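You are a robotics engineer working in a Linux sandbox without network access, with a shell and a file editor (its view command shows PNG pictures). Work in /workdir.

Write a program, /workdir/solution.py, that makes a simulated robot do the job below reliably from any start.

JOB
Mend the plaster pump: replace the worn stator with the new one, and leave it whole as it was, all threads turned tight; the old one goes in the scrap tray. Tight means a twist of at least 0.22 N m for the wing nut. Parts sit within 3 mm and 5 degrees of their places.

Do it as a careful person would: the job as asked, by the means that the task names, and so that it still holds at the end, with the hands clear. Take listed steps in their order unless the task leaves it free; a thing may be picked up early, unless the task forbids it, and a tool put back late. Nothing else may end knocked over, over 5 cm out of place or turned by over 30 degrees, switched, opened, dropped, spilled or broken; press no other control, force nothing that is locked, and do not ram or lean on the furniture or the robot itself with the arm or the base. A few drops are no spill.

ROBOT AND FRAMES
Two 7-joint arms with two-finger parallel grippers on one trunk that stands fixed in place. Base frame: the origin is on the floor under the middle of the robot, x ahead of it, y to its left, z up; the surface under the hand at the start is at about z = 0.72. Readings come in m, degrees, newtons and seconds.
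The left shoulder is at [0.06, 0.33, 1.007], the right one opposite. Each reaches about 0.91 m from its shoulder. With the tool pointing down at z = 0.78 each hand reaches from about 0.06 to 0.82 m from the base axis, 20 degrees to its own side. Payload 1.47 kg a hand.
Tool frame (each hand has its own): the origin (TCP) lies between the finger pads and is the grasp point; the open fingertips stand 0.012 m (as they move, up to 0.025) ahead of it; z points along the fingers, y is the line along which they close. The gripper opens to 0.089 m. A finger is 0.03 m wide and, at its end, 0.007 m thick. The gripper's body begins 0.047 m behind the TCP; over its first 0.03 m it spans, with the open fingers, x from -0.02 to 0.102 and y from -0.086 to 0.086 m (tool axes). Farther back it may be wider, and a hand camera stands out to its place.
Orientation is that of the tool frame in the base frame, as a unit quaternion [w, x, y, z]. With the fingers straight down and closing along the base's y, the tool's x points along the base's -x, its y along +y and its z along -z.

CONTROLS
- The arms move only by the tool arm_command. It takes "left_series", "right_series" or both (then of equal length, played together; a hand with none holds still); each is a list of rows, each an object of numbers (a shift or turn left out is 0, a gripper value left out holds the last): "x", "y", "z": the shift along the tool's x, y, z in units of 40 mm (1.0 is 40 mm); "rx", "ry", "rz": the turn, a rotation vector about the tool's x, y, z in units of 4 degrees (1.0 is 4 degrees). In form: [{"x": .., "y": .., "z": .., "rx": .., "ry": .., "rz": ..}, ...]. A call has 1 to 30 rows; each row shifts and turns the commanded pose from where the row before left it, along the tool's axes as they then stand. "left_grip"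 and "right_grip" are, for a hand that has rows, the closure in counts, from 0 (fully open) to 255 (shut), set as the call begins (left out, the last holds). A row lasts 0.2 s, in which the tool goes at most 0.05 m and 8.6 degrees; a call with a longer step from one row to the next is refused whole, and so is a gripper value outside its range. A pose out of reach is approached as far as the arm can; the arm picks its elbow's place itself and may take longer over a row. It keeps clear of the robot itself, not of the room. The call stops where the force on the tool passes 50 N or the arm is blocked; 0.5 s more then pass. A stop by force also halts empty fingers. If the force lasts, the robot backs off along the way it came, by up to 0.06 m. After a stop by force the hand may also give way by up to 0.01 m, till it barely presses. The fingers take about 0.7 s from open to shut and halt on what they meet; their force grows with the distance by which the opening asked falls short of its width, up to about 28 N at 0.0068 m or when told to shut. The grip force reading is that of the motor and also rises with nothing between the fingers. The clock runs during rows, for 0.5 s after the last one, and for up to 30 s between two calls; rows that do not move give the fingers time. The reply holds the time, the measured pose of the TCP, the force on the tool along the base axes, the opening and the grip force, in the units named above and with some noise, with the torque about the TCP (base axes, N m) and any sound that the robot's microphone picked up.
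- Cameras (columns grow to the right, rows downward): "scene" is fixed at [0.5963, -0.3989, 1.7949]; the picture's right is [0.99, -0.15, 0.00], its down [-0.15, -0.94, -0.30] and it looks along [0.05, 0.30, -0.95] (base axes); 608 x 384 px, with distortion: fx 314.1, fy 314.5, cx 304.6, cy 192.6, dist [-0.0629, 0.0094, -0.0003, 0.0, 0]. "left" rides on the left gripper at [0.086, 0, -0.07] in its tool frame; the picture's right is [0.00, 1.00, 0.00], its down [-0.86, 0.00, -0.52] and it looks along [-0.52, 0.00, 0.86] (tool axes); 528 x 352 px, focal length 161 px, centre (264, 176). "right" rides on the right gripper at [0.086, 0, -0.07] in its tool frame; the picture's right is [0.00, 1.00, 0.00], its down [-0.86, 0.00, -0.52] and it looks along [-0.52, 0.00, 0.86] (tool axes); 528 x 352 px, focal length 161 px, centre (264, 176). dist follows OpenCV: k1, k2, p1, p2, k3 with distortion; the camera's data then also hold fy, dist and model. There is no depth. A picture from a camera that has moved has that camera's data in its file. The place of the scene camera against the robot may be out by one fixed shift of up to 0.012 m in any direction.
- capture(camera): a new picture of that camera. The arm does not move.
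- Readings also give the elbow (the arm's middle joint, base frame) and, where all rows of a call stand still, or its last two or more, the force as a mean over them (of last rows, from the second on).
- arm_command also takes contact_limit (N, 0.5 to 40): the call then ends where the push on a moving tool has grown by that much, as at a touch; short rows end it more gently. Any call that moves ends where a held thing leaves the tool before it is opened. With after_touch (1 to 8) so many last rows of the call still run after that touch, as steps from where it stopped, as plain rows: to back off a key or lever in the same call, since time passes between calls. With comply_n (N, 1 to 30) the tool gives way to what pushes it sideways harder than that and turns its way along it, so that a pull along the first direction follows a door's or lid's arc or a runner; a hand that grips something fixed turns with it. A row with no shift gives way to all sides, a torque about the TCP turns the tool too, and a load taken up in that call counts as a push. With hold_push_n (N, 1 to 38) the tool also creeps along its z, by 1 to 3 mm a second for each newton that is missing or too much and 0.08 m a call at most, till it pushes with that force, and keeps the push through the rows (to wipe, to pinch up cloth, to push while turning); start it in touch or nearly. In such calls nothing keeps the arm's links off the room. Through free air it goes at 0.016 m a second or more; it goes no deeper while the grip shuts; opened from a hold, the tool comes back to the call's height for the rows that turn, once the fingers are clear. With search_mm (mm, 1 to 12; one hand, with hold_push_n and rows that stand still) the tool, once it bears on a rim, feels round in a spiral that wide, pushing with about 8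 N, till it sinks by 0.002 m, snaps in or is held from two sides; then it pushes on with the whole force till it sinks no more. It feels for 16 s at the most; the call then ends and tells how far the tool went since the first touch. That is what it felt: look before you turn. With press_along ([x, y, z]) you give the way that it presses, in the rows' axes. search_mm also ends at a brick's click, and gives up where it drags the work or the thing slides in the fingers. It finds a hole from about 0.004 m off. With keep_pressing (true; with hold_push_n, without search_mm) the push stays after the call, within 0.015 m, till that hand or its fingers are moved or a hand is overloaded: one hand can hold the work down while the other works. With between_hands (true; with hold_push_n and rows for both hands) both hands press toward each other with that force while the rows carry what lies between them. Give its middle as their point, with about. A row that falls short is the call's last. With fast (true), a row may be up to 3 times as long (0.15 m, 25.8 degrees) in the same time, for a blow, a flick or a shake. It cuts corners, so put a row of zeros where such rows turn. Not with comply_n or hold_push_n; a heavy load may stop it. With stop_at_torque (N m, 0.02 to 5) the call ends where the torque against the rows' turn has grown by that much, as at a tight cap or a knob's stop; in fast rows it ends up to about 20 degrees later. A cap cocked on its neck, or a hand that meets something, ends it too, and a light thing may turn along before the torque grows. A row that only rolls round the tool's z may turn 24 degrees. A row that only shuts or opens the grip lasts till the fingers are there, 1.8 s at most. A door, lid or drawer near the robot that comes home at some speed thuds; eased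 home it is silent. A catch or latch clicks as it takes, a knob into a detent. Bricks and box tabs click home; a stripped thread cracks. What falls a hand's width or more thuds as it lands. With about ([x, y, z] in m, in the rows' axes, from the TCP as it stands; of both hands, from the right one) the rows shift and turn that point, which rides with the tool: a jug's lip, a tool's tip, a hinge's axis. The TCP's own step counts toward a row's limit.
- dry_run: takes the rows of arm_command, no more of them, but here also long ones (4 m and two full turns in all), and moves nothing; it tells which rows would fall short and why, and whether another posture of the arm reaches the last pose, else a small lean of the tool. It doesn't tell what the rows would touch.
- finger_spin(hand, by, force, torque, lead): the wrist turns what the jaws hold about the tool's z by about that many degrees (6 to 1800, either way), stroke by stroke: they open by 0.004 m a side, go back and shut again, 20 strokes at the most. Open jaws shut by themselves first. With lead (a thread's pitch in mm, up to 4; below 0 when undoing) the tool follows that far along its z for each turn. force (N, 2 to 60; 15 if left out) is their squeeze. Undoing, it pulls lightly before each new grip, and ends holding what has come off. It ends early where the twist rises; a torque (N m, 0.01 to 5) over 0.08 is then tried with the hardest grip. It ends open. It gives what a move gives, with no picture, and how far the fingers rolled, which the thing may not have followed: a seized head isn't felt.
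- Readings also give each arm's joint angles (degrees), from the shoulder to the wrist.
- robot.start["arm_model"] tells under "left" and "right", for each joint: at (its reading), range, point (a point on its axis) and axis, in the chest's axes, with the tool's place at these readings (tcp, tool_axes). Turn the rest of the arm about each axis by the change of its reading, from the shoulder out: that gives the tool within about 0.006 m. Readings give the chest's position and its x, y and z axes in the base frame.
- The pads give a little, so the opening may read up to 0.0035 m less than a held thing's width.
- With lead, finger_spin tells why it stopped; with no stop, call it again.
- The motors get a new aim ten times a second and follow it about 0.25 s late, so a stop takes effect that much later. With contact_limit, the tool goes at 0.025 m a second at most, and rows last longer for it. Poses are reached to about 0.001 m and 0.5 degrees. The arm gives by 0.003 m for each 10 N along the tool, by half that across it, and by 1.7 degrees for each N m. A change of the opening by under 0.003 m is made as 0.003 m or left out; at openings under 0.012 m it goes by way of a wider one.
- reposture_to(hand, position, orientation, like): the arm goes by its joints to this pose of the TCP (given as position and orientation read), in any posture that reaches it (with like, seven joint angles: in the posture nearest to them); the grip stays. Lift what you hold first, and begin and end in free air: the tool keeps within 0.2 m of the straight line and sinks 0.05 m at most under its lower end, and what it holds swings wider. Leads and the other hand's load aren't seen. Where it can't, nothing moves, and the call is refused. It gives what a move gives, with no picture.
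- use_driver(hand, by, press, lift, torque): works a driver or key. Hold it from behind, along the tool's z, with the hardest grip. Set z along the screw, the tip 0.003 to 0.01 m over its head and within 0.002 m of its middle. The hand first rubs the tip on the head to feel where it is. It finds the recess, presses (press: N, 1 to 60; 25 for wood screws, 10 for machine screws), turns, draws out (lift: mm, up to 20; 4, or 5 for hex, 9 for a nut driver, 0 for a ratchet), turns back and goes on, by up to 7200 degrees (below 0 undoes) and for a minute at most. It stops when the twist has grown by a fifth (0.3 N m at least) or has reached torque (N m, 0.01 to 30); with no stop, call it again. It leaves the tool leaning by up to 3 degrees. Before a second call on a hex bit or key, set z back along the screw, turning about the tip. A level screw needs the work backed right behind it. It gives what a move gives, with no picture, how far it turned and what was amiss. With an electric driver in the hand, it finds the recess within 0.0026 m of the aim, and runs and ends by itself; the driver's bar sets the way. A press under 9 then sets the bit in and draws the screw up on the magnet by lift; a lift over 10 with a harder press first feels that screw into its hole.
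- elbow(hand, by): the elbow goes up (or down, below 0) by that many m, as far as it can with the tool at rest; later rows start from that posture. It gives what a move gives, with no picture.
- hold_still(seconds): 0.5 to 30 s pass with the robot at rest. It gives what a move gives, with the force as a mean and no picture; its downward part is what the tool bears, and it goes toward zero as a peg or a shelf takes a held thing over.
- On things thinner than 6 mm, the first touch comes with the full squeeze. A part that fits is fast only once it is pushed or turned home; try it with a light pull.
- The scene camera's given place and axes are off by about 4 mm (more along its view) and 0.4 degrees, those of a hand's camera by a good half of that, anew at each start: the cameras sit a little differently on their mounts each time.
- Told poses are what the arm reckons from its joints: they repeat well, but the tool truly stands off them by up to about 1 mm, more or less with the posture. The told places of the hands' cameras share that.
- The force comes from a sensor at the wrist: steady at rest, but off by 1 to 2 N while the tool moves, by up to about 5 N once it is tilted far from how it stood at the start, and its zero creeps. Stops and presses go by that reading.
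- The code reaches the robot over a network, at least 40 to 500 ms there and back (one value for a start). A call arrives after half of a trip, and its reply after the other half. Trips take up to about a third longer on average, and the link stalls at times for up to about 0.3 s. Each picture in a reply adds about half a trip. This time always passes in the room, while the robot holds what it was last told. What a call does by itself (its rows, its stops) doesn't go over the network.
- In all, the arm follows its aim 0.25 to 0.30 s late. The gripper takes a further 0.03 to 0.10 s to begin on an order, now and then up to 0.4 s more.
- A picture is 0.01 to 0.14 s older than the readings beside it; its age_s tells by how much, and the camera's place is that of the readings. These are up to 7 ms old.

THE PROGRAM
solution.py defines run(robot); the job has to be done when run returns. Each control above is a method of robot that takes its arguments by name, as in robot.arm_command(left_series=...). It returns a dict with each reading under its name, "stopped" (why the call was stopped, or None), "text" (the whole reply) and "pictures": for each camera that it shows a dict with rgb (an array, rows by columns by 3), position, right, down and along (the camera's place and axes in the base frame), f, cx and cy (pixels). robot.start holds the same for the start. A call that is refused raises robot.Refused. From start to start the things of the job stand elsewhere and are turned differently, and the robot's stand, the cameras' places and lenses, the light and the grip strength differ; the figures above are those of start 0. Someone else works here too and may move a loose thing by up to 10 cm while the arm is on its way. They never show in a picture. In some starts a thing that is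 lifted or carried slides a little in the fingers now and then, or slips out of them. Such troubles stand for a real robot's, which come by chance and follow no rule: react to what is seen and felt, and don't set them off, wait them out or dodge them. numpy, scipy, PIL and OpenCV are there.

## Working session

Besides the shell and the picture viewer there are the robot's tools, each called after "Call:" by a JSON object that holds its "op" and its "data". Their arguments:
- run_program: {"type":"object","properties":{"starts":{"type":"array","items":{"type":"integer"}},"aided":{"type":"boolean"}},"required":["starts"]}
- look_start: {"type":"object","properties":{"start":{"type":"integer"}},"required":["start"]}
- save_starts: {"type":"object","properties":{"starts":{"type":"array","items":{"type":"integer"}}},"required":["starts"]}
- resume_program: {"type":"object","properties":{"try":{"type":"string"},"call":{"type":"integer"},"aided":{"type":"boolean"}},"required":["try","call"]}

Start 0 reads:
clock: 0.0
left_position: [0.3173, 0.0441, 1.1597]
left_orientation: [0.001, 0.0, 1.0, 0.0]
left_ft_force: [0.0, 0.0, 0.0]
left_torque: [0.0, 0.0, 0.0]
left_opening: 0.0888
left_gripper_force: 0.0
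left_joint angles: [42.3, -15.5, 4.6, 101.2, 1.2, 94.2, -133.2]
left_elbow: [0.0359, 0.3459, 1.3032]
right_position: [0.3715, -0.2776, 1.1333]
right_orientation: [0.0, 0.0, 1.0, 0.0]
right_ft_force: [0.0, 0.0, 0.0]
right_torque: [0.0, 0.0, 0.0]
right_opening: 0.0888
right_gripper_force: 0.1
right_joint angles: [78.8, -46.8, -39.2, 115.0, -28.2, 102.9, -137.2]
right_elbow: [0.0571, -0.5189, 1.2369]
chest position: [0.0001, 0.0, 1.0069]
chest axes: [[1.0, 0.0004, 0.0], [-0.0004, 1.0, 0.0], [0.0, 0.0, 1.0]]
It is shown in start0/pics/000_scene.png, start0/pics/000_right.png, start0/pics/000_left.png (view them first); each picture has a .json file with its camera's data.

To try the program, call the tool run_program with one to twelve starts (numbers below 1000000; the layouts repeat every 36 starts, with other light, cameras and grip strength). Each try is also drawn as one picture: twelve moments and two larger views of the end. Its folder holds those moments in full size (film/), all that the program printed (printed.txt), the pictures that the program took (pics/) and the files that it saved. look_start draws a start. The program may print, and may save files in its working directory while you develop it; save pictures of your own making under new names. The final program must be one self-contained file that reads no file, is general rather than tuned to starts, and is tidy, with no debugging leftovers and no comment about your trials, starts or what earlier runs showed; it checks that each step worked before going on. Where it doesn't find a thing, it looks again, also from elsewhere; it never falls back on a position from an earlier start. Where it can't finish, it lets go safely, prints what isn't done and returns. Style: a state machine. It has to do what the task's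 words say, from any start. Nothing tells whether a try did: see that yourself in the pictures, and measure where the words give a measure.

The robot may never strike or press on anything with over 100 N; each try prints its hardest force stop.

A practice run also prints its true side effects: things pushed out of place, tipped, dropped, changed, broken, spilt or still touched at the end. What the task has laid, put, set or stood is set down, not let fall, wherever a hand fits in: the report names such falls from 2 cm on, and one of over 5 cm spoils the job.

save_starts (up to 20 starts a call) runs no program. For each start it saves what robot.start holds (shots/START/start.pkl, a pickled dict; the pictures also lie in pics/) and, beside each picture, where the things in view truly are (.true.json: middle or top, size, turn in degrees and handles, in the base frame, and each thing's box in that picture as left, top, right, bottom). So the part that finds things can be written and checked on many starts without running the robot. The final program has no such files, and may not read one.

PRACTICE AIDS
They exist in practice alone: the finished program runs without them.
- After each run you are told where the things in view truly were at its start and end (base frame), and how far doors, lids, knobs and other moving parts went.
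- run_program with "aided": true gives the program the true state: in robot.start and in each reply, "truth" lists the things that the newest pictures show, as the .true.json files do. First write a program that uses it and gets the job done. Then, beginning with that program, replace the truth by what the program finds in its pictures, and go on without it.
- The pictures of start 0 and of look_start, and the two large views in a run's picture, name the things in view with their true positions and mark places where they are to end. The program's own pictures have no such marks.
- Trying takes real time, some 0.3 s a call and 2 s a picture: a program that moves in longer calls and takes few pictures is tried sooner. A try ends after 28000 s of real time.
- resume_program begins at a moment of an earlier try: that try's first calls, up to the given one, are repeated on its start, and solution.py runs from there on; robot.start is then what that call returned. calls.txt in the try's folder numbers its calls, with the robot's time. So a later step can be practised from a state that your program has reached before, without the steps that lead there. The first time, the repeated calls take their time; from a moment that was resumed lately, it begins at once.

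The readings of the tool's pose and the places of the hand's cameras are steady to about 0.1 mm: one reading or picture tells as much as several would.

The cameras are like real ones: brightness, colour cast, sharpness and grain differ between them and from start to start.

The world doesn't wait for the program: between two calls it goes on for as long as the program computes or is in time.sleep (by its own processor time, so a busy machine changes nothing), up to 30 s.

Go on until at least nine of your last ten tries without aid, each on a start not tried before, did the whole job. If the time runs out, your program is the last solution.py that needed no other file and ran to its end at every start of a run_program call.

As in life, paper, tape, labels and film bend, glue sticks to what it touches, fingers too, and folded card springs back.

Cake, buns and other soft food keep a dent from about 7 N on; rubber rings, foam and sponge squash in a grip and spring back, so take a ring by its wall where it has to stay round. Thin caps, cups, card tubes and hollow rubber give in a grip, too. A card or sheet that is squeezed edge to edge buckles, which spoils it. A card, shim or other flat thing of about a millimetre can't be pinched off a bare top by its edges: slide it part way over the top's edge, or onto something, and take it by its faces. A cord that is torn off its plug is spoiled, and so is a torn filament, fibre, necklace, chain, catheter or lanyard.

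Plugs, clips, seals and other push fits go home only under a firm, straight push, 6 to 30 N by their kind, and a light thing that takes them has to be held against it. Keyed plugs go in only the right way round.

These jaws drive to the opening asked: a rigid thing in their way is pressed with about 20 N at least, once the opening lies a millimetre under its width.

```bash
cd /workdir; ls -laR . | head -50; cat start0/pics/*.json; nproc; free -g; python3 -c "import cv2, numpy, scipy; print(cv2.__version__, numpy.__version__, scipy.__version__)"
```

```text
.:
total 16
drwxr-xr-x  4 agent agent 4096 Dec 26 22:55 .
drwxr-xr-x 22 root  root  4096 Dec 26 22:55 ..
drwxr-xr-x  2 agent agent 4096 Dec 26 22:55 pics
drwxr-xr-x  3 agent agent 4096 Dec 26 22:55 start0

./pics:
total 8
drwxr-xr-x 2 agent agent 4096 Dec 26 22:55 .
drwxr-xr-x 4 agent agent 4096 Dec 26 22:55 ..

./start0:
total 12
drwxr-xr-x 3 agent agent 4096 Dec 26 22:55 .
drwxr-xr-x 4 agent agent 4096 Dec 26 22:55 ..
drwxr-xr-x 2 agent agent 4096 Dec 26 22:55 pics

./start0/pics:
total 944
drwxr-xr-x 2 agent agent   4096 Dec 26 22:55 .
drwxr-xr-x 3 agent agent   4096 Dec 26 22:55 ..
-rw-r--r-- 1 agent agent    194 Jan  1  1970 000_left.json
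-rw-r--r-- 1 agent agent 267279 Jan  1  1970 000_left.png
-rw-r--r-- 1 agent agent    194 Jan  1  1970 000_right.json
-rw-r--r-- 1 agent agent 280407 Jan  1  1970 000_right.png
-rw-r--r-- 1 agent agent    274 Jan  1  1970 000_scene.json
-rw-r--r-- 1 agent agent 390464 Jan  1  1970 000_scene.png
{"position": [0.2306, 0.0444, 1.2304], "right": [0.0001, 1.0, -0.001], "down": [0.8555, 0.0005, 0.5178], "along": [0.5178, -0.0008, -0.8555], "f": 161.4, "cx": 264.0, "cy": 176.0, "age_s": 0.03}{"position": [0.2857, -0.2774, 1.2039], "right": [-0.0002, 1.0, -0.0002], "down": [0.8566, 0.0002, 0.5159], "along": [0.516, -0.0, -0.8566], "f": 161.4, "cx": 264.0, "cy": 176.0, "age_s": 0.047}{"position": [0.5963, -0.3989, 1.7949], "right": [0.988, -0.1545, 0.0], "down": [-0.1474, -0.9427, -0.2993], "along": [0.0462, 0.2957, -0.9542], "f": 314.1, "cx": 304.6, "cy": 192.6, "fy": 314.5, "dist": [-0.0629, 0.0094, -0.0003, 0.0, 0], "model": "radial", "age_s": 0.038}2
               total        used        free      shared  buff/cache   available
Mem:               3           0           3           0           0           3
Swap:              0           0           0
4.12.0 2.3.5 1.16.1
```

View /workdir/start0/pics/000_scene.png

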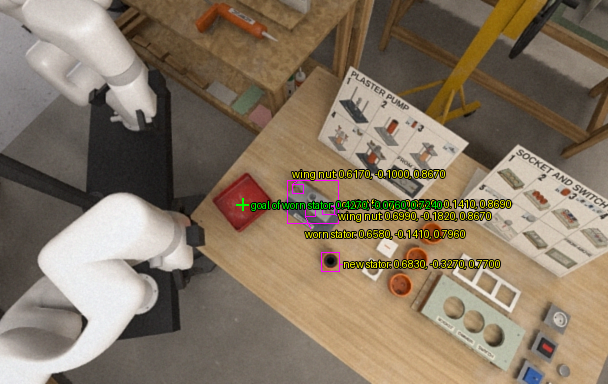

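View /workdir/start0/pics/000_right.png

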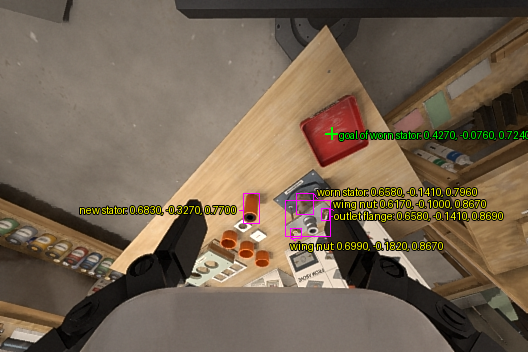

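View /workdir/start0/pics/000_left.png

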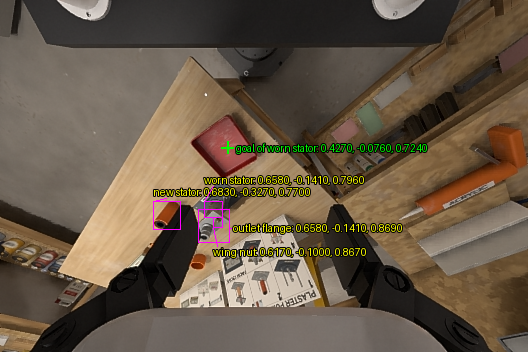

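Call:
{"op": "save_starts", "data": {"starts": [0,1,2,3,4,5,6,7,8,9,10,11,12,13,14,15,16,17,18,19]}}

```text
shots/0: start.pkl, pics/000_scene.true.json, pics/000_right.true.json, pics/000_left.true.json
shots/1: start.pkl, pics/000_scene.true.json, pics/000_right.true.json, pics/000_left.true.json
shots/2: start.pkl, pics/000_scene.true.json, pics/000_right.true.json, pics/000_left.true.json
shots/3: start.pkl, pics/000_scene.true.json, pics/000_right.true.json, pics/000_left.true.json
shots/4: start.pkl, pics/000_scene.true.json, pics/000_right.true.json, pics/000_left.true.json
shots/5: start.pkl, pics/000_scene.true.json, pics/000_right.true.json, pics/000_left.true.json
shots/6: start.pkl, pics/000_scene.true.json, pics/000_right.true.json, pics/000_left.true.json
shots/7: start.pkl, pics/000_scene.true.json, pics/000_right.true.json, pics/000_left.true.json
shots/8: start.pkl, pics/000_scene.true.json, pics/000_right.true.json, pics/000_left.true.json
shots/9: start.pkl, pics/000_scene.true.json, pics/000_right.true.json, pics/000_left.true.json
shots/10: start.pkl, pics/000_scene.true.json, pics/000_right.true.json, pics/000_left.true.json
shots/11: start.pkl, pics/000_scene.true.json, pics/000_right.true.json, pics/000_left.true.json
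shots/12: start.pkl, pics/000_scene.true.json, pics/000_right.true.json, pics/000_left.true.json
shots/13: start.pkl, pics/000_scene.true.json, pics/000_right.true.json, pics/000_left.true.json
shots/14: start.pkl, pics/000_scene.true.json, pics/000_right.true.json, pics/000_left.true.json
shots/15: start.pkl, pics/000_scene.true.json, pics/000_right.true.json, pics/000_left.true.json
shots/16: start.pkl, pics/000_scene.true.json, pics/000_right.true.json, pics/000_left.true.json
shots/17: start.pkl, pics/000_scene.true.json, pics/000_right.true.json, pics/000_left.true.json
shots/18: start.pkl, pics/000_scene.true.json, pics/000_right.true.json, pics/000_left.true.json
shots/19: start.pkl, pics/000_scene.true.json, pics/000_right.true.json, pics/000_left.true.json
```

Call:
{"op": "save_starts", "data": {"starts": [20,21,22,23,24,25,26,27,28,29,30,31,32,33,34,35]}}

```text
shots/20: start.pkl, pics/000_scene.true.json, pics/000_right.true.json, pics/000_left.true.json
shots/21: start.pkl, pics/000_scene.true.json, pics/000_right.true.json, pics/000_left.true.json
shots/22: start.pkl, pics/000_scene.true.json, pics/000_right.true.json, pics/000_left.true.json
shots/23: start.pkl, pics/000_scene.true.json, pics/000_right.true.json, pics/000_left.true.json
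shots/24: start.pkl, pics/000_scene.true.json, pics/000_right.true.json, pics/000_left.true.json
shots/25: start.pkl, pics/000_scene.true.json, pics/000_right.true.json, pics/000_left.true.json
shots/26: start.pkl, pics/000_scene.true.json, pics/000_right.true.json, pics/000_left.true.json
shots/27: start.pkl, pics/000_scene.true.json, pics/000_right.true.json, pics/000_left.true.json
shots/28: start.pkl, pics/000_scene.true.json, pics/000_right.true.json, pics/000_left.true.json
shots/29: start.pkl, pics/000_scene.true.json, pics/000_right.true.json, pics/000_left.true.json
shots/30: start.pkl, pics/000_scene.true.json, pics/000_right.true.json, pics/000_left.true.json
shots/31: start.pkl, pics/000_scene.true.json, pics/000_right.true.json, pics/000_left.true.json
shots/32: start.pkl, pics/000_scene.true.json, pics/000_right.true.json, pics/000_left.true.json
shots/33: start.pkl, pics/000_scene.true.json, pics/000_right.true.json, pics/000_left.true.json
shots/34: start.pkl, pics/000_scene.true.json, pics/000_right.true.json, pics/000_left.true.json
shots/35: start.pkl, pics/000_scene.true.json, pics/000_right.true.json, pics/000_left.true.json
```

```bash
cd /workdir; ls shots/0 shots/0/pics; cat shots/0/pics/000_scene.true.json; echo; python3 -c "
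import pickle
d=pickle.load(open('shots/0/start.pkl','rb'))
for k,v in d.items():
    if k=='pictures':
        for c,p in v.items(): print(c,{a:(b if a!='rgb' else b.shape) for a,b in p.items()})
    else: print(k,repr(v))
"; pip list 2>/dev/null
```

```text
shots/0:
pics
start.pkl

shots/0/pics:
000_left.json
000_left.png
000_left.true.json
000_right.json
000_right.png
000_right.true.json
000_scene.json
000_scene.png
000_scene.true.json
{"time_s": 0.0, "things": [{"name": "new stator", "centre": [0.683, -0.327, 0.77], "size": [0.05, 0.05, 0.1], "yaw": -128.0, "tilt": 0, "foot_top_z": [0.72, 0.82], "box": [321, 252, 339, 271]}, {"name": "outlet flange", "centre": [0.658, -0.141, 0.869], "size": [0.146, 0.062, 0.054], "yaw": -45.0, "tilt": 0, "foot_top_z": [0.842, 0.896], "box": [287, 180, 338, 223]}, {"name": "wing nut", "centre": [0.617, -0.1, 0.867], "size": [0.039, 0.017, 0.023], "yaw": -45.0, "tilt": 0, "foot_top_z": [0.856, 0.879], "box": [292, 184, 303, 193]}, {"name": "wing nut", "centre": [0.699, -0.182, 0.867], "size": [0.039, 0.017, 0.023], "yaw": -45.0, "tilt": 0, "foot_top_z": [0.856, 0.879], "box": [322, 206, 334, 214]}, {"name": "worn stator", "centre": [0.658, -0.141, 0.796], "size": [0.05, 0.05, 0.1], "yaw": -45.0, "tilt": 0, "foot_top_z": [0.746, 0.846], "box": [305, 208, 315, 216]}, {"name": "worm scrap", "top": [0.427, -0.076, 0.724], "size": [0.144, 0.154], "yaw": -58.0}]}
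stopped None
text 'clock: 0.0\nleft_position: [0.3173, 0.0441, 1.1597]\nleft_orientation: [0.001, 0.0, 1.0, 0.0]\nleft_ft_force: [0.0, 0.0, 0.0]\nleft_torque: [0.0, 0.0, 0.0]\nleft_opening: 0.0888\nleft_gripper_force: 0.0\nleft_joint angles: [42.3, -15.5, 4.6, 101.2, 1.2, 94.2, -133.2]\nleft_elbow: [0.0359, 0.3459, 1.3032]\nright_position: [0.3715, -0.2776, 1.1333]\nright_orientation: [0.0, 0.0, 1.0, 0.0]\nright_ft_force: [0.0, 0.0, 0.0]\nright_torque: [0.0, 0.0, 0.0]\nright_opening: 0.0888\nright_gripper_force: 0.1\nright_joint angles: [78.8, -46.8, -39.2, 115.0, -28.2, 102.9, -137.2]\nright_elbow: [0.0571, -0.5189, 1.2369]\nchest position: [0.0001, 0.0, 1.0069]\nchest axes: [[1.0, 0.0004, 0.0], [-0.0004, 1.0, 0.0], [0.0, 0.0, 1.0]]'
clock 0.0
left_position [0.3173, 0.0441, 1.1597]
left_orientation [0.001, 0.0, 1.0, 0.0]
left_ft_force [0.0, 0.0, 0.0]
left_torque [0.0, 0.0, 0.0]
left_opening 0.0888
left_gripper_force 0.0
left_joint angles [42.3, -15.5, 4.6, 101.2, 1.2, 94.2, -133.2]
left_elbow [0.0359, 0.3459, 1.3032]
right_position [0.3715, -0.2776, 1.1333]
right_orientation [0.0, 0.0, 1.0, 0.0]
right_ft_force [0.0, 0.0, 0.0]
right_torque [0.0, 0.0, 0.0]
right_opening 0.0888
right_gripper_force 0.1
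right_joint angles [78.8, -46.8, -39.2, 115.0, -28.2, 102.9, -137.2]
right_elbow [0.0571, -0.5189, 1.2369]
chest position [0.0001, 0.0, 1.0069]
chest axes [[1.0, 0.0004, 0.0], [-0.0004, 1.0, 0.0], [0.0, 0.0, 1.0]]
scene {'position': array([ 0.5963, -0.3989,  1.7949]), 'right': array([ 0.988 , -0.1545,  0.    ]), 'down': array([-0.1474, -0.9427, -0.2993]), 'along': array([ 0.0462,  0.2957, -0.9542]), 'f': 314.1, 'cx': 304.6, 'cy': 192.6, 'fy': 314.5, 'dist': array([-0.0629,  0.0094, -0.0003,  0.    ,  0.    ]), 'model': 'radial', 'age_s': 0.038, 'rgb': (384, 608, 3)}
right {'position': array([ 0.2857, -0.2774,  1.2039]), 'right': array([-2.e-04,  1.e+00, -2.e-04]), 'down': array([8.566e-01, 2.000e-04, 5.159e-01]), 'along': array([ 0.516 , -0.    , -0.8566]), 'f': 161.4, 'cx': 264.0, 'cy': 176.0, 'age_s': 0.047, 'rgb': (352, 528, 3)}
left {'position': array([0.2306, 0.0444, 1.2304]), 'right': array([ 1.e-04,  1.e+00, -1.e-03]), 'down': array([8.555e-01, 5.000e-04, 5.178e-01]), 'along': array([ 5.178e-01, -8.000e-04, -8.555e-01]), 'f': 161.4, 'cx': 264.0, 'cy': 176.0, 'age_s': 0.03, 'rgb': (352, 528, 3)}
arm_model {'left': {'at': [42.29, -15.51, 4.63, 101.15, 1.18, 94.22, -133.2], 'range': [[-175.0, 175.0], [-116.0, 118.0], [-175.0, 175.0], [-3.0, 181.0], [-175.0, 175.0], [-95.0, 178.0], [-175.0, 175.0]], 'point': [[0.06, 0.33, 0.0], [0.06, 0.33, 0.0], [0.002, 0.3827, 0.2823], [0.0365, 0.3457, 0.2963], [0.2649, 0.0996, 0.3993], [0.2649, 0.0996, 0.3993], [0.3171, 0.0442, 0.3025]], 'axis': [[0.0, 0.0, -1.0], [0.6728, 0.7398, 0.0], [0.1979, -0.18, -0.9636], [0.7282, 0.6851, 0.0216], [-0.6821, 0.7274, -0.0752], [0.7294, 0.6841, 0.0011], [-0.0019, 0.0005, 1.0]], 'slides': [False, False, False, False, False, False, False], 'tcp': [0.3173, 0.0441, 0.1527], 'tool_axes': [[-1.0, 0.0006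, -0.0019], [0.0006, 1.0, -0.0005], [0.0019, -0.0005, -1.0]]}, 'right': {'at': [78.78, -46.81, -39.24, 114.99, -28.22, 102.87, -137.21], 'range': [[-175.0, 175.0], [-116.0, 118.0], [-175.0, 175.0], [-3.0, 181.0], [-175.0, 175.0], [-95.0, 178.0], [-175.0, 175.0]], 'point': [[0.06, -0.33, 0.0], [0.06, -0.33, 0.0], [0.0184, -0.5396, 0.2005], [0.0564, -0.5187, 0.2302], [0.3153, -0.3293, 0.373], [0.3153, -0.3293, 0.373], [0.3711, -0.2777, 0.276]], 'axis': [[0.0, 0.0, 1.0], [-0.9809, 0.1945, 0.0], [-0.1418, -0.7152, 0.6844], [-0.6755, 0.5753, 0.4613], [0.7158, 0.6619, 0.2227], [-0.679, 0.7342, 0.0003], [-0.0003, 0.0001, -1.0]], 'slides': [False, False, False, False, False, False, False], 'tcp': [0.3711, -0.2776, 0.1262], 'tool_axes': [[-1.0, 0.0004, 0.0003], [0.0004, 1.0, 0.0001], [-0.0003, 0.0001, -1.0]]}}
```

```bash
cd /workdir; python3 -c "
import json,pickle
for s in range(36):
    d=pickle.load(open(f'shots/{s}/start.pkl','rb'))
    T={}
    for c in ['scene','left','right']:
        for t in json.load(open(f'shots/{s}/pics/000_{c}.true.json'))['things']:
            T[t['name']+str(t.get('centre',t.get('top')))]=t
    print(s,d['left_position'],d['right_position'],d['left_orientation'],d['right_orientation'],d['pictures']['scene']['position'],d['pictures']['scene']['rgb'].shape,d['pictures']['right']['rgb'].shape, d['pictures']['right']['f'])
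    for t in T.values(): print('    ',t['name'],t.get('centre',t.get('top')),t['size'],t['yaw'],t.get('tilt'))
" > all.txt; head -150 all.txt
```

```text
0 [0.3173, 0.0441, 1.1597] [0.3715, -0.2776, 1.1333] [0.001, 0.0, 1.0, 0.0] [0.0, 0.0, 1.0, 0.0] [ 0.5963 -0.3989  1.7949] (384, 608, 3) (352, 528, 3) 161.4
     new stator [0.683, -0.327, 0.77] [0.05, 0.05, 0.1] -128.0 0
     outlet flange [0.658, -0.141, 0.869] [0.146, 0.062, 0.054] -45.0 0
     wing nut [0.617, -0.1, 0.867] [0.039, 0.017, 0.023] -45.0 0
     wing nut [0.699, -0.182, 0.867] [0.039, 0.017, 0.023] -45.0 0
     worn stator [0.658, -0.141, 0.796] [0.05, 0.05, 0.1] -45.0 0
     worm scrap [0.427, -0.076, 0.724] [0.144, 0.154] -58.0 None
1 [0.3835, 0.0772, 1.1011] [0.3664, -0.2826, 1.0956] [0.0, 0.0, 1.0, 0.0] [0.0, 0.0, 1.0, 0.0] [ 0.3461 -0.5116  2.0614] (384, 608, 3) (352, 528, 3) 161.4
     new stator [0.843, -0.153, 0.77] [0.05, 0.05, 0.1] 152.0 0
     outlet flange [0.658, -0.212, 0.869] [0.146, 0.062, 0.054] -45.0 0
     wing nut [0.617, -0.171, 0.867] [0.039, 0.017, 0.023] -45.0 0
     wing nut [0.699, -0.253, 0.867] [0.039, 0.017, 0.023] -45.0 0
     worn stator [0.658, -0.212, 0.796] [0.05, 0.05, 0.1] -45.0 0
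     worm scrap [0.496, -0.067, 0.724] [0.144, 0.154] -51.0 None
     scrap tray [0.496, -0.067, 0.737] [0.15, 0.16, 0.035] -51.0 0
2 [0.4215, 0.4869, 1.0756] [0.3876, 0.0583, 1.1002] [0.0, 0.0, 1.0, 0.0] [0.0, 0.0, 1.0, 0.0] [0.3431 0.0397 1.7244] (384, 608, 3) (352, 528, 3) 161.4
     new stator [0.501, 0.32, 0.77] [0.05, 0.05, 0.1] 125.0 0
     outlet flange [0.515, 0.465, 0.869] [0.146, 0.062, 0.054] 0.0 0
     wing nut [0.457, 0.465, 0.867] [0.039, 0.017, 0.023] 0.0 0
     wing nut [0.573, 0.465, 0.867] [0.039, 0.017, 0.023] 0.0 0
     worn stator [0.515, 0.465, 0.796] [0.05, 0.05, 0.1] 0.0 0
     worm scrap [0.309, 0.39, 0.724] [0.144, 0.154] 30.0 None
     pump leaflet [0.47, 0.717, 0.853] [0.42, 0.193, 0.265] 3.0 0
     scrap tray [0.309, 0.39, 0.737] [0.15, 0.16, 0.035] 30.0 0
3 [0.3519, 0.3003, 1.1342] [0.3856, -0.0679, 1.088] [0.001, 0.002, 1.0, 0.001] [0.0, 0.0, 1.0, 0.0] [ 0.6065 -0.1915  1.7655] (384, 608, 3) (352, 528, 3) 161.4
     new stator [0.611, 0.058, 0.77] [0.05, 0.05, 0.1] 16.0 0
     outlet flange [0.615, 0.215, 0.869] [0.146, 0.062, 0.054] 0.0 0
     wing nut [0.557, 0.215, 0.867] [0.039, 0.017, 0.023] 0.0 0
     wing nut [0.673, 0.215, 0.867] [0.039, 0.017, 0.023] 0.0 0
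     worn stator [0.615, 0.215, 0.796] [0.05, 0.05, 0.1] 0.0 0
     worm scrap [0.409, 0.141, 0.724] [0.144, 0.154] -9.0 None
     scrap tray [0.409, 0.141, 0.737] [0.15, 0.16, 0.035] -9.0 0
4 [0.3873, 0.0604, 1.0804] [0.3196, -0.2264, 1.1355] [0.0, -0.001, 1.0, 0.0] [0.0, -0.001, 1.0, -0.001] [ 0.4335 -0.3794  1.6901] (384, 608, 3) (352, 528, 3) 161.4
     new stator [0.805, -0.195, 0.77] [0.05, 0.05, 0.1] -66.0 0
     outlet flange [0.658, -0.141, 0.869] [0.146, 0.062, 0.054] -45.0 0
     wing nut [0.617, -0.1, 0.867] [0.039, 0.017, 0.023] -45.0 0
     wing nut [0.699, -0.182, 0.867] [0.039, 0.017, 0.023] -45.0 0
     worn stator [0.658, -0.141, 0.796] [0.05, 0.05, 0.1] -45.0 0
     worm scrap [0.494, -0.013, 0.724] [0.144, 0.154] -20.0 None
     scrap tray [0.494, -0.013, 0.737] [0.15, 0.16, 0.035] -20.0 0
5 [0.3832, 0.0816, 1.1326] [0.4041, -0.3449, 1.0627] [0.0, -0.001, 1.0, -0.001] [0.001, -0.001, 1.0, 0.0] [ 0.4131 -0.4571  1.8285] (384, 608, 3) (352, 528, 3) 161.4
     new stator [0.637, -0.359, 0.77] [0.05, 0.05, 0.1] 125.0 0
     outlet flange [0.658, -0.141, 0.869] [0.146, 0.062, 0.054] -45.0 0
     wing nut [0.617, -0.1, 0.867] [0.039, 0.017, 0.023] -45.0 0
     wing nut [0.699, -0.182, 0.867] [0.039, 0.017, 0.023] -45.0 0
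     worn stator [0.658, -0.141, 0.796] [0.05, 0.05, 0.1] -45.0 0
     worm scrap [0.615, 0.089, 0.724] [0.144, 0.154] -18.0 None
6 [0.387, 0.0592, 1.091] [0.3945, -0.3908, 1.083] [0.0, 0.0, 1.0, 0.0] [0.0, -0.002, 1.0, -0.001] [ 0.8335 -0.8375  1.409 ] (384, 608, 3) (352, 528, 3) 161.4
     new stator [0.793, -0.192, 0.77] [0.05, 0.05, 0.1] -22.0 0
     outlet flange [0.693, -0.247, 0.869] [0.146, 0.062, 0.054] -45.0 0
     wing nut [0.652, -0.206, 0.867] [0.039, 0.017, 0.023] -45.0 0
     wing nut [0.734, -0.288, 0.867] [0.039, 0.017, 0.023] -45.0 0
     worn stator [0.693, -0.247, 0.796] [0.05, 0.05, 0.1] -45.0 0
     worm scrap [0.518, -0.12, 0.724] [0.144, 0.154] -47.0 None
     scrap tray [0.518, -0.12, 0.737] [0.15, 0.16, 0.035] -47.0 0
7 [0.3811, 0.0906, 1.1126] [0.426, -0.2555, 1.0675] [0.0, -0.001, 1.0, 0.0] [-0.001, 0.0, 1.0, 0.001] [ 0.9182 -0.7697  1.39  ] (384, 608, 3) (352, 528, 3) 161.4
     new stator [0.775, -0.245, 0.77] [0.05, 0.05, 0.1] 56.0 0
     outlet flange [0.658, -0.141, 0.869] [0.146, 0.062, 0.054] -45.0 0
     wing nut [0.617, -0.1, 0.867] [0.039, 0.017, 0.023] -45.0 0
     wing nut [0.699, -0.182, 0.867] [0.039, 0.017, 0.023] -45.0 0
     worn stator [0.658, -0.141, 0.796] [0.05, 0.05, 0.1] -45.0 0
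     worm scrap [0.539, 0.061, 0.724] [0.144, 0.154] -43.0 None
     scrap tray [0.539, 0.061, 0.737] [0.15, 0.16, 0.035] -43.0 0
8 [0.3314, 0.4243, 1.1294] [0.4623, 0.0043, 1.0662] [0.0, 0.0, 1.0, 0.0] [-0.001, 0.0, 1.0, 0.0] [0.3934 0.055  1.7763] (384, 608, 3) (352, 528, 3) 161.4
     new stator [0.712, 0.465, 0.77] [0.05, 0.05, 0.1] -153.0 0
     outlet flange [0.565, 0.415, 0.869] [0.146, 0.062, 0.054] 0.0 0
     wing nut [0.507, 0.415, 0.867] [0.039, 0.017, 0.023] 0.0 0
     wing nut [0.623, 0.415, 0.867] [0.039, 0.017, 0.023] 0.0 0
     worn stator [0.565, 0.415, 0.796] [0.05, 0.05, 0.1] 0.0 0
     worm scrap [0.342, 0.299, 0.724] [0.144, 0.154] -13.0 None
     scrap tray [0.342, 0.299, 0.737] [0.15, 0.16, 0.035] -13.0 0
9 [0.3829, 0.0818, 1.1483] [0.4037, -0.2275, 1.0988] [0.0, 0.0, 1.0, 0.0] [0.0, 0.002, 1.0, 0.001] [ 0.3281 -0.3673  1.783 ] (384, 608, 3) (352, 528, 3) 161.4
     new stator [0.644, -0.305, 0.77] [0.05, 0.05, 0.1] -59.0 0
     outlet flange [0.658, -0.141, 0.869] [0.146, 0.062, 0.054] -45.0 0
     wing nut [0.617, -0.1, 0.867] [0.039, 0.017, 0.023] -45.0 0
     wing nut [0.699, -0.182, 0.867] [0.039, 0.017, 0.023] -45.0 0
     worn stator [0.658, -0.141, 0.796] [0.05, 0.05, 0.1] -45.0 0
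     worm scrap [0.567, 0.05, 0.724] [0.144, 0.154] -64.0 None
10 [0.4621, 0.0059, 1.0542] [0.3537, -0.2979, 1.0989] [-0.001, 0.001, 1.0, 0.001] [0.0, -0.001, 1.0, 0.0] [ 0.4864 -0.5064  1.7769] (384, 608, 3) (352, 528, 3) 161.4
     new stator [0.655, -0.388, 0.77] [0.05, 0.05, 0.1] -46.0 0
     outlet flange [0.658, -0.212, 0.869] [0.146, 0.062, 0.054] -45.0 0
     wing nut [0.617, -0.171, 0.867] [0.039, 0.017, 0.023] -45.0 0
     wing nut [0.699, -0.253, 0.867] [0.039, 0.017, 0.023] -45.0 0
     worn stator [0.658, -0.212, 0.796] [0.05, 0.05, 0.1] -45.0 0
     worm scrap [0.522, -0.064, 0.724] [0.144, 0.154] -43.0 None
     scrap tray [0.522, -0.064, 0.737] [0.15, 0.16, 0.035] -43.0 0
11 [0.3705, 0.5453, 1.1256] [0.3149, 0.0591, 1.1616] [0.0, 0.0, 1.0, 0.001] [0.0, 0.0, 1.0, 0.0] [0.5931 0.1095 1.7859] (384, 608, 3) (352, 528, 3) 161.4
     new stator [0.753, 0.363, 0.77] [0.05, 0.05, 0.1] 8.0 0
     outlet flange [0.615, 0.315, 0.869] [0.146, 0.062, 0.054] 0.0 0
     wing nut [0.557, 0.315, 0.867] [0.039, 0.017, 0.023] 0.0 0
     wing nut [0.673, 0.315, 0.867] [0.039, 0.017, 0.023] 0.0 0
     worn stator [0.615, 0.315, 0.796] [0.05, 0.05, 0.1] 0.0 0
     worm scrap [0.417, 0.371, 0.724] [0.144, 0.154] -21.0 None
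     scrap tray [0.417, 0.371, 0.737] [0.15, 0.16, 0.035] -21.0 0
12 [0.4582, 0.0663, 1.1638] [0.4873, -0.4161, 1.0921] [0.0, -0.001, 1.0, 0.0] [0.0, -0.001, 1.0, 0.0] [ 0.4678 -0.3489  1.6889] (384, 608, 3) (352, 528, 3) 161.4
     new stator [0.729, -0.296, 0.77] [0.05, 0.05, 0.1] 105.0 0
     outlet flange [0.658, -0.141, 0.869] [0.146, 0.062, 0.054] -45.0 0
     wing nut [0.617, -0.1, 0.867] [0.039, 0.017, 0.023] -45.0 0
     wing nut [0.699, -0.182, 0.867] [0.039, 0.017, 0.023] -45.0 0
     worn stator [0.658, -0.141, 0.796] [0.05, 0.05, 0.1] -45.0 0
     worm scrap [0.523, -0.006, 0.724] [0.144, 0.154] -53.0 None
     scrap tray [0.523, -0.006, 0.737] [0.15, 0.16, 0.035] -53.0 0
13 [0.3836, 0.0765, 1.0861] [0.3652, -0.2848, 1.1274] [-0.002, -0.003, 1.0, -0.003] [0.0, 0.0, 1.0, -0.001] [ 0.3591 -0.0779  1.7132] (384, 608, 3) (352, 528, 3) 161.4
     new stator [0.785, -0.295, 0.77] [0.05, 0.05, 0.1] -63.0 0
     outlet flange [0.658, -0.141, 0.869] [0.146, 0.062, 0.054] -45.0 0
     wing nut [0.617, -0.1, 0.867] [0.039, 0.017, 0.023] -45.0 0
     wing nut [0.699, -0.182, 0.867] [0.039, 0.017, 0.023] -45.0 0
     worn stator [0.658, -0.141, 0.796] [0.05, 0.05, 0.1] -45.0 0
     worm scrap [0.482, -0.04, 0.724] [0.144, 0.154] -46.0 None
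     scrap tray [0.482, -0.04, 0.737] [0.15, 0.16, 0.035] -46.0 0
14 [0.3736, 0.5203, 1.1222] [0.3148, 0.059, 1.153] [0.0, 0.0, 1.0, 0.0] [0.0, 0.0, 1.0, 0.0] [0.62   0.1058 1.771 ] (384, 608, 3) (352, 528, 3) 161.4
     new stator [0.7, 0.457, 0.77] [0.05, 0.05, 0.1] 108.0 0
     outlet flange [0.565, 0.415, 0.869] [0.146, 0.062, 0.054] 0.0 0
     wing nut [0.507, 0.415, 0.867] [0.039, 0.017, 0.023] 0.0 0
     wing nut [0.623, 0.415, 0.867] [0.039, 0.017, 0.023] 0.0 0
     worn stator [0.565, 0.415, 0.796] [0.05, 0.05, 0.1] 0.0 0
     worm scrap [0.374, 0.348, 0.724] [0.144, 0.154] 16.0 None
     scrap tray [0.374, 0.348, 0.737] [0.15, 0.16, 0.035] 16.0 0
     pump leaflet [0.62, 0.686, 0.853] [0.42, 0.193, 0.265] 14.0 0
15 [0.3944, 0.5051, 1.1068] [0.3888, 0.0453, 1.1027] [0.0, 0.0, 1.0, 0.0] [0.001, 0.0, 1.0, 0.0] [0.7062 0.0893 1.7105] (384, 608, 3) (352, 528, 3) 161.4
     new stator [0.724, 0.404, 0.77] [0.05, 0.05, 0.1] 77.0 0
     outlet flange [0.565, 0.415, 0.869] [0.146, 0.062, 0.054] 0.0 0
     wing nut [0.507, 0.415, 0.867] [0.039, 0.017, 0.023] 0.0 0
     wing nut [0.623, 0.415, 0.867] [0.039, 0.017, 0.023] 0.0 0
     worn stator [0.565, 0.415, 0.796] [0.05, 0.05, 0.1] 0.0 0
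     worm scrap [0.375, 0.338, 0.724] [0.144, 0.154] -2.0 None
     pump leaflet [0.506, 0.709, 0.853] [0.42, 0.193, 0.265] 20.0 0
     scrap tray [0.375, 0.338, 0.737] [0.15, 0.16, 0.035] -2.0 0
16 [0.384, 0.0766, 1.054] [0.4011, -0.3527, 1.0969] [0.0, -0.001, 1.0, 0.0] [0.0, 0.0, 1.0, 0.0] [ 0.4513 -0.4478  1.6653] (384, 608, 3) (352, 528, 3) 161.4
     new stator [0.785, -0.323, 0.77] [0.05, 0.05, 0.1] -31.0 0
     outlet flange [0.658, -0.212, 0.869] [0.146, 0.062, 0.054] -45.0 0
     wing nut [0.617, -0.171, 0.867] [0.039, 0.017, 0.023] -45.0 0
     wing nut [0.699, -0.253, 0.867] [0.039, 0.017, 0.023] -45.0 0
     worn stator [0.658, -0.212, 0.796] [0.05, 0.05, 0.1] -45.0 0
     worm scrap [0.566, -0.028, 0.724] [0.144, 0.154] -56.0 None
     scrap tray [0.566, -0.028, 0.737] [0.15, 0.16, 0.035] -56.0 0
17 [0.4627, 0.0124, 1.0797] [0.3931, -0.3836, 1.1546] [0.0, 0.0, 1.0, 0.0] [0.0, -0.001, 1.0, 0.001] [ 0.4754 -0.3914  1.7228] (384, 608, 3) (352, 528, 3) 161.4
     new stator [0.749, -0.405, 0.77] [0.05, 0.05, 0.1] -128.0 0
     outlet flange [0.658, -0.212, 0.869] [0.146, 0.062, 0.054] -45.0 0
     wing nut [0.617, -0.171, 0.867] [0.039, 0.017, 0.023] -45.0 0
     wing nut [0.699, -0.253, 0.867] [0.039, 0.017, 0.023] -45.0 0
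     worn stator [0.658, -0.212, 0.796] [0.05, 0.05, 0.1] -45.0 0
     worm scrap [0.451, -0.168, 0.724] [0.144, 0.154] -74.0 None
     scrap tray [0.451, -0.168, 0.737] [0.15, 0.16, 0.035] -74.0 0
18 [0.4242, 0.3868, 1.1024] [0.3185, 0.0361, 1.1638] [0.0, 0.0, 1.0, -0.002] [0.0, 0.0, 1.0, 0.0] [ 0.6834 -0.0714  1.6861] (384, 608, 3) (352, 528, 3) 161.4
     new stator [0.693, 0.398, 0.77] [0.05, 0.05, 0.1] 23.0 0
     outlet flange [0.615, 0.265, 0.869] [0.146, 0.062, 0.054] 0.0 0
     wing nut [0.557, 0.265, 0.867] [0.039, 0.017, 0.023] 0.0 0
     wing nut [0.673, 0.265, 0.867] [0.039, 0.017, 0.023] 0.0 0
     worn stator [0.615, 0.265, 0.796] [0.05, 0.05, 0.1] 0.0 0
```

```bash
cd /workdir; python3 -c "
import pickle,cv2,numpy as np
for k in range(3):
    ims=[]
    for s in range(k*12,k*12+12):
        d=pickle.load(open(f'shots/{s}/start.pkl','rb'))
        im=cv2.resize(d['pictures']['scene']['rgb'],(608,384))[:,:,::-1].copy()
        cv2.putText(im,str(s),(5,25),0,0.9,(0,255,255),2)
        ims.append(im)
    cv2.imwrite(f'pics/m{k}.png',np.vstack([np.hstack(ims[i*3:i*3+3]) for i in range(4)]))
d=pickle.load(open(f'shots/0/start.pkl','rb'))
im=d['pictures']['scene']['rgb'][50:310,200:480,::-1]
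cv2.imwrite('pics/z.png',cv2.resize(im,None,fx=4,fy=4,interpolation=cv2.INTER_CUBIC))
"
```

```text
(no output)
```

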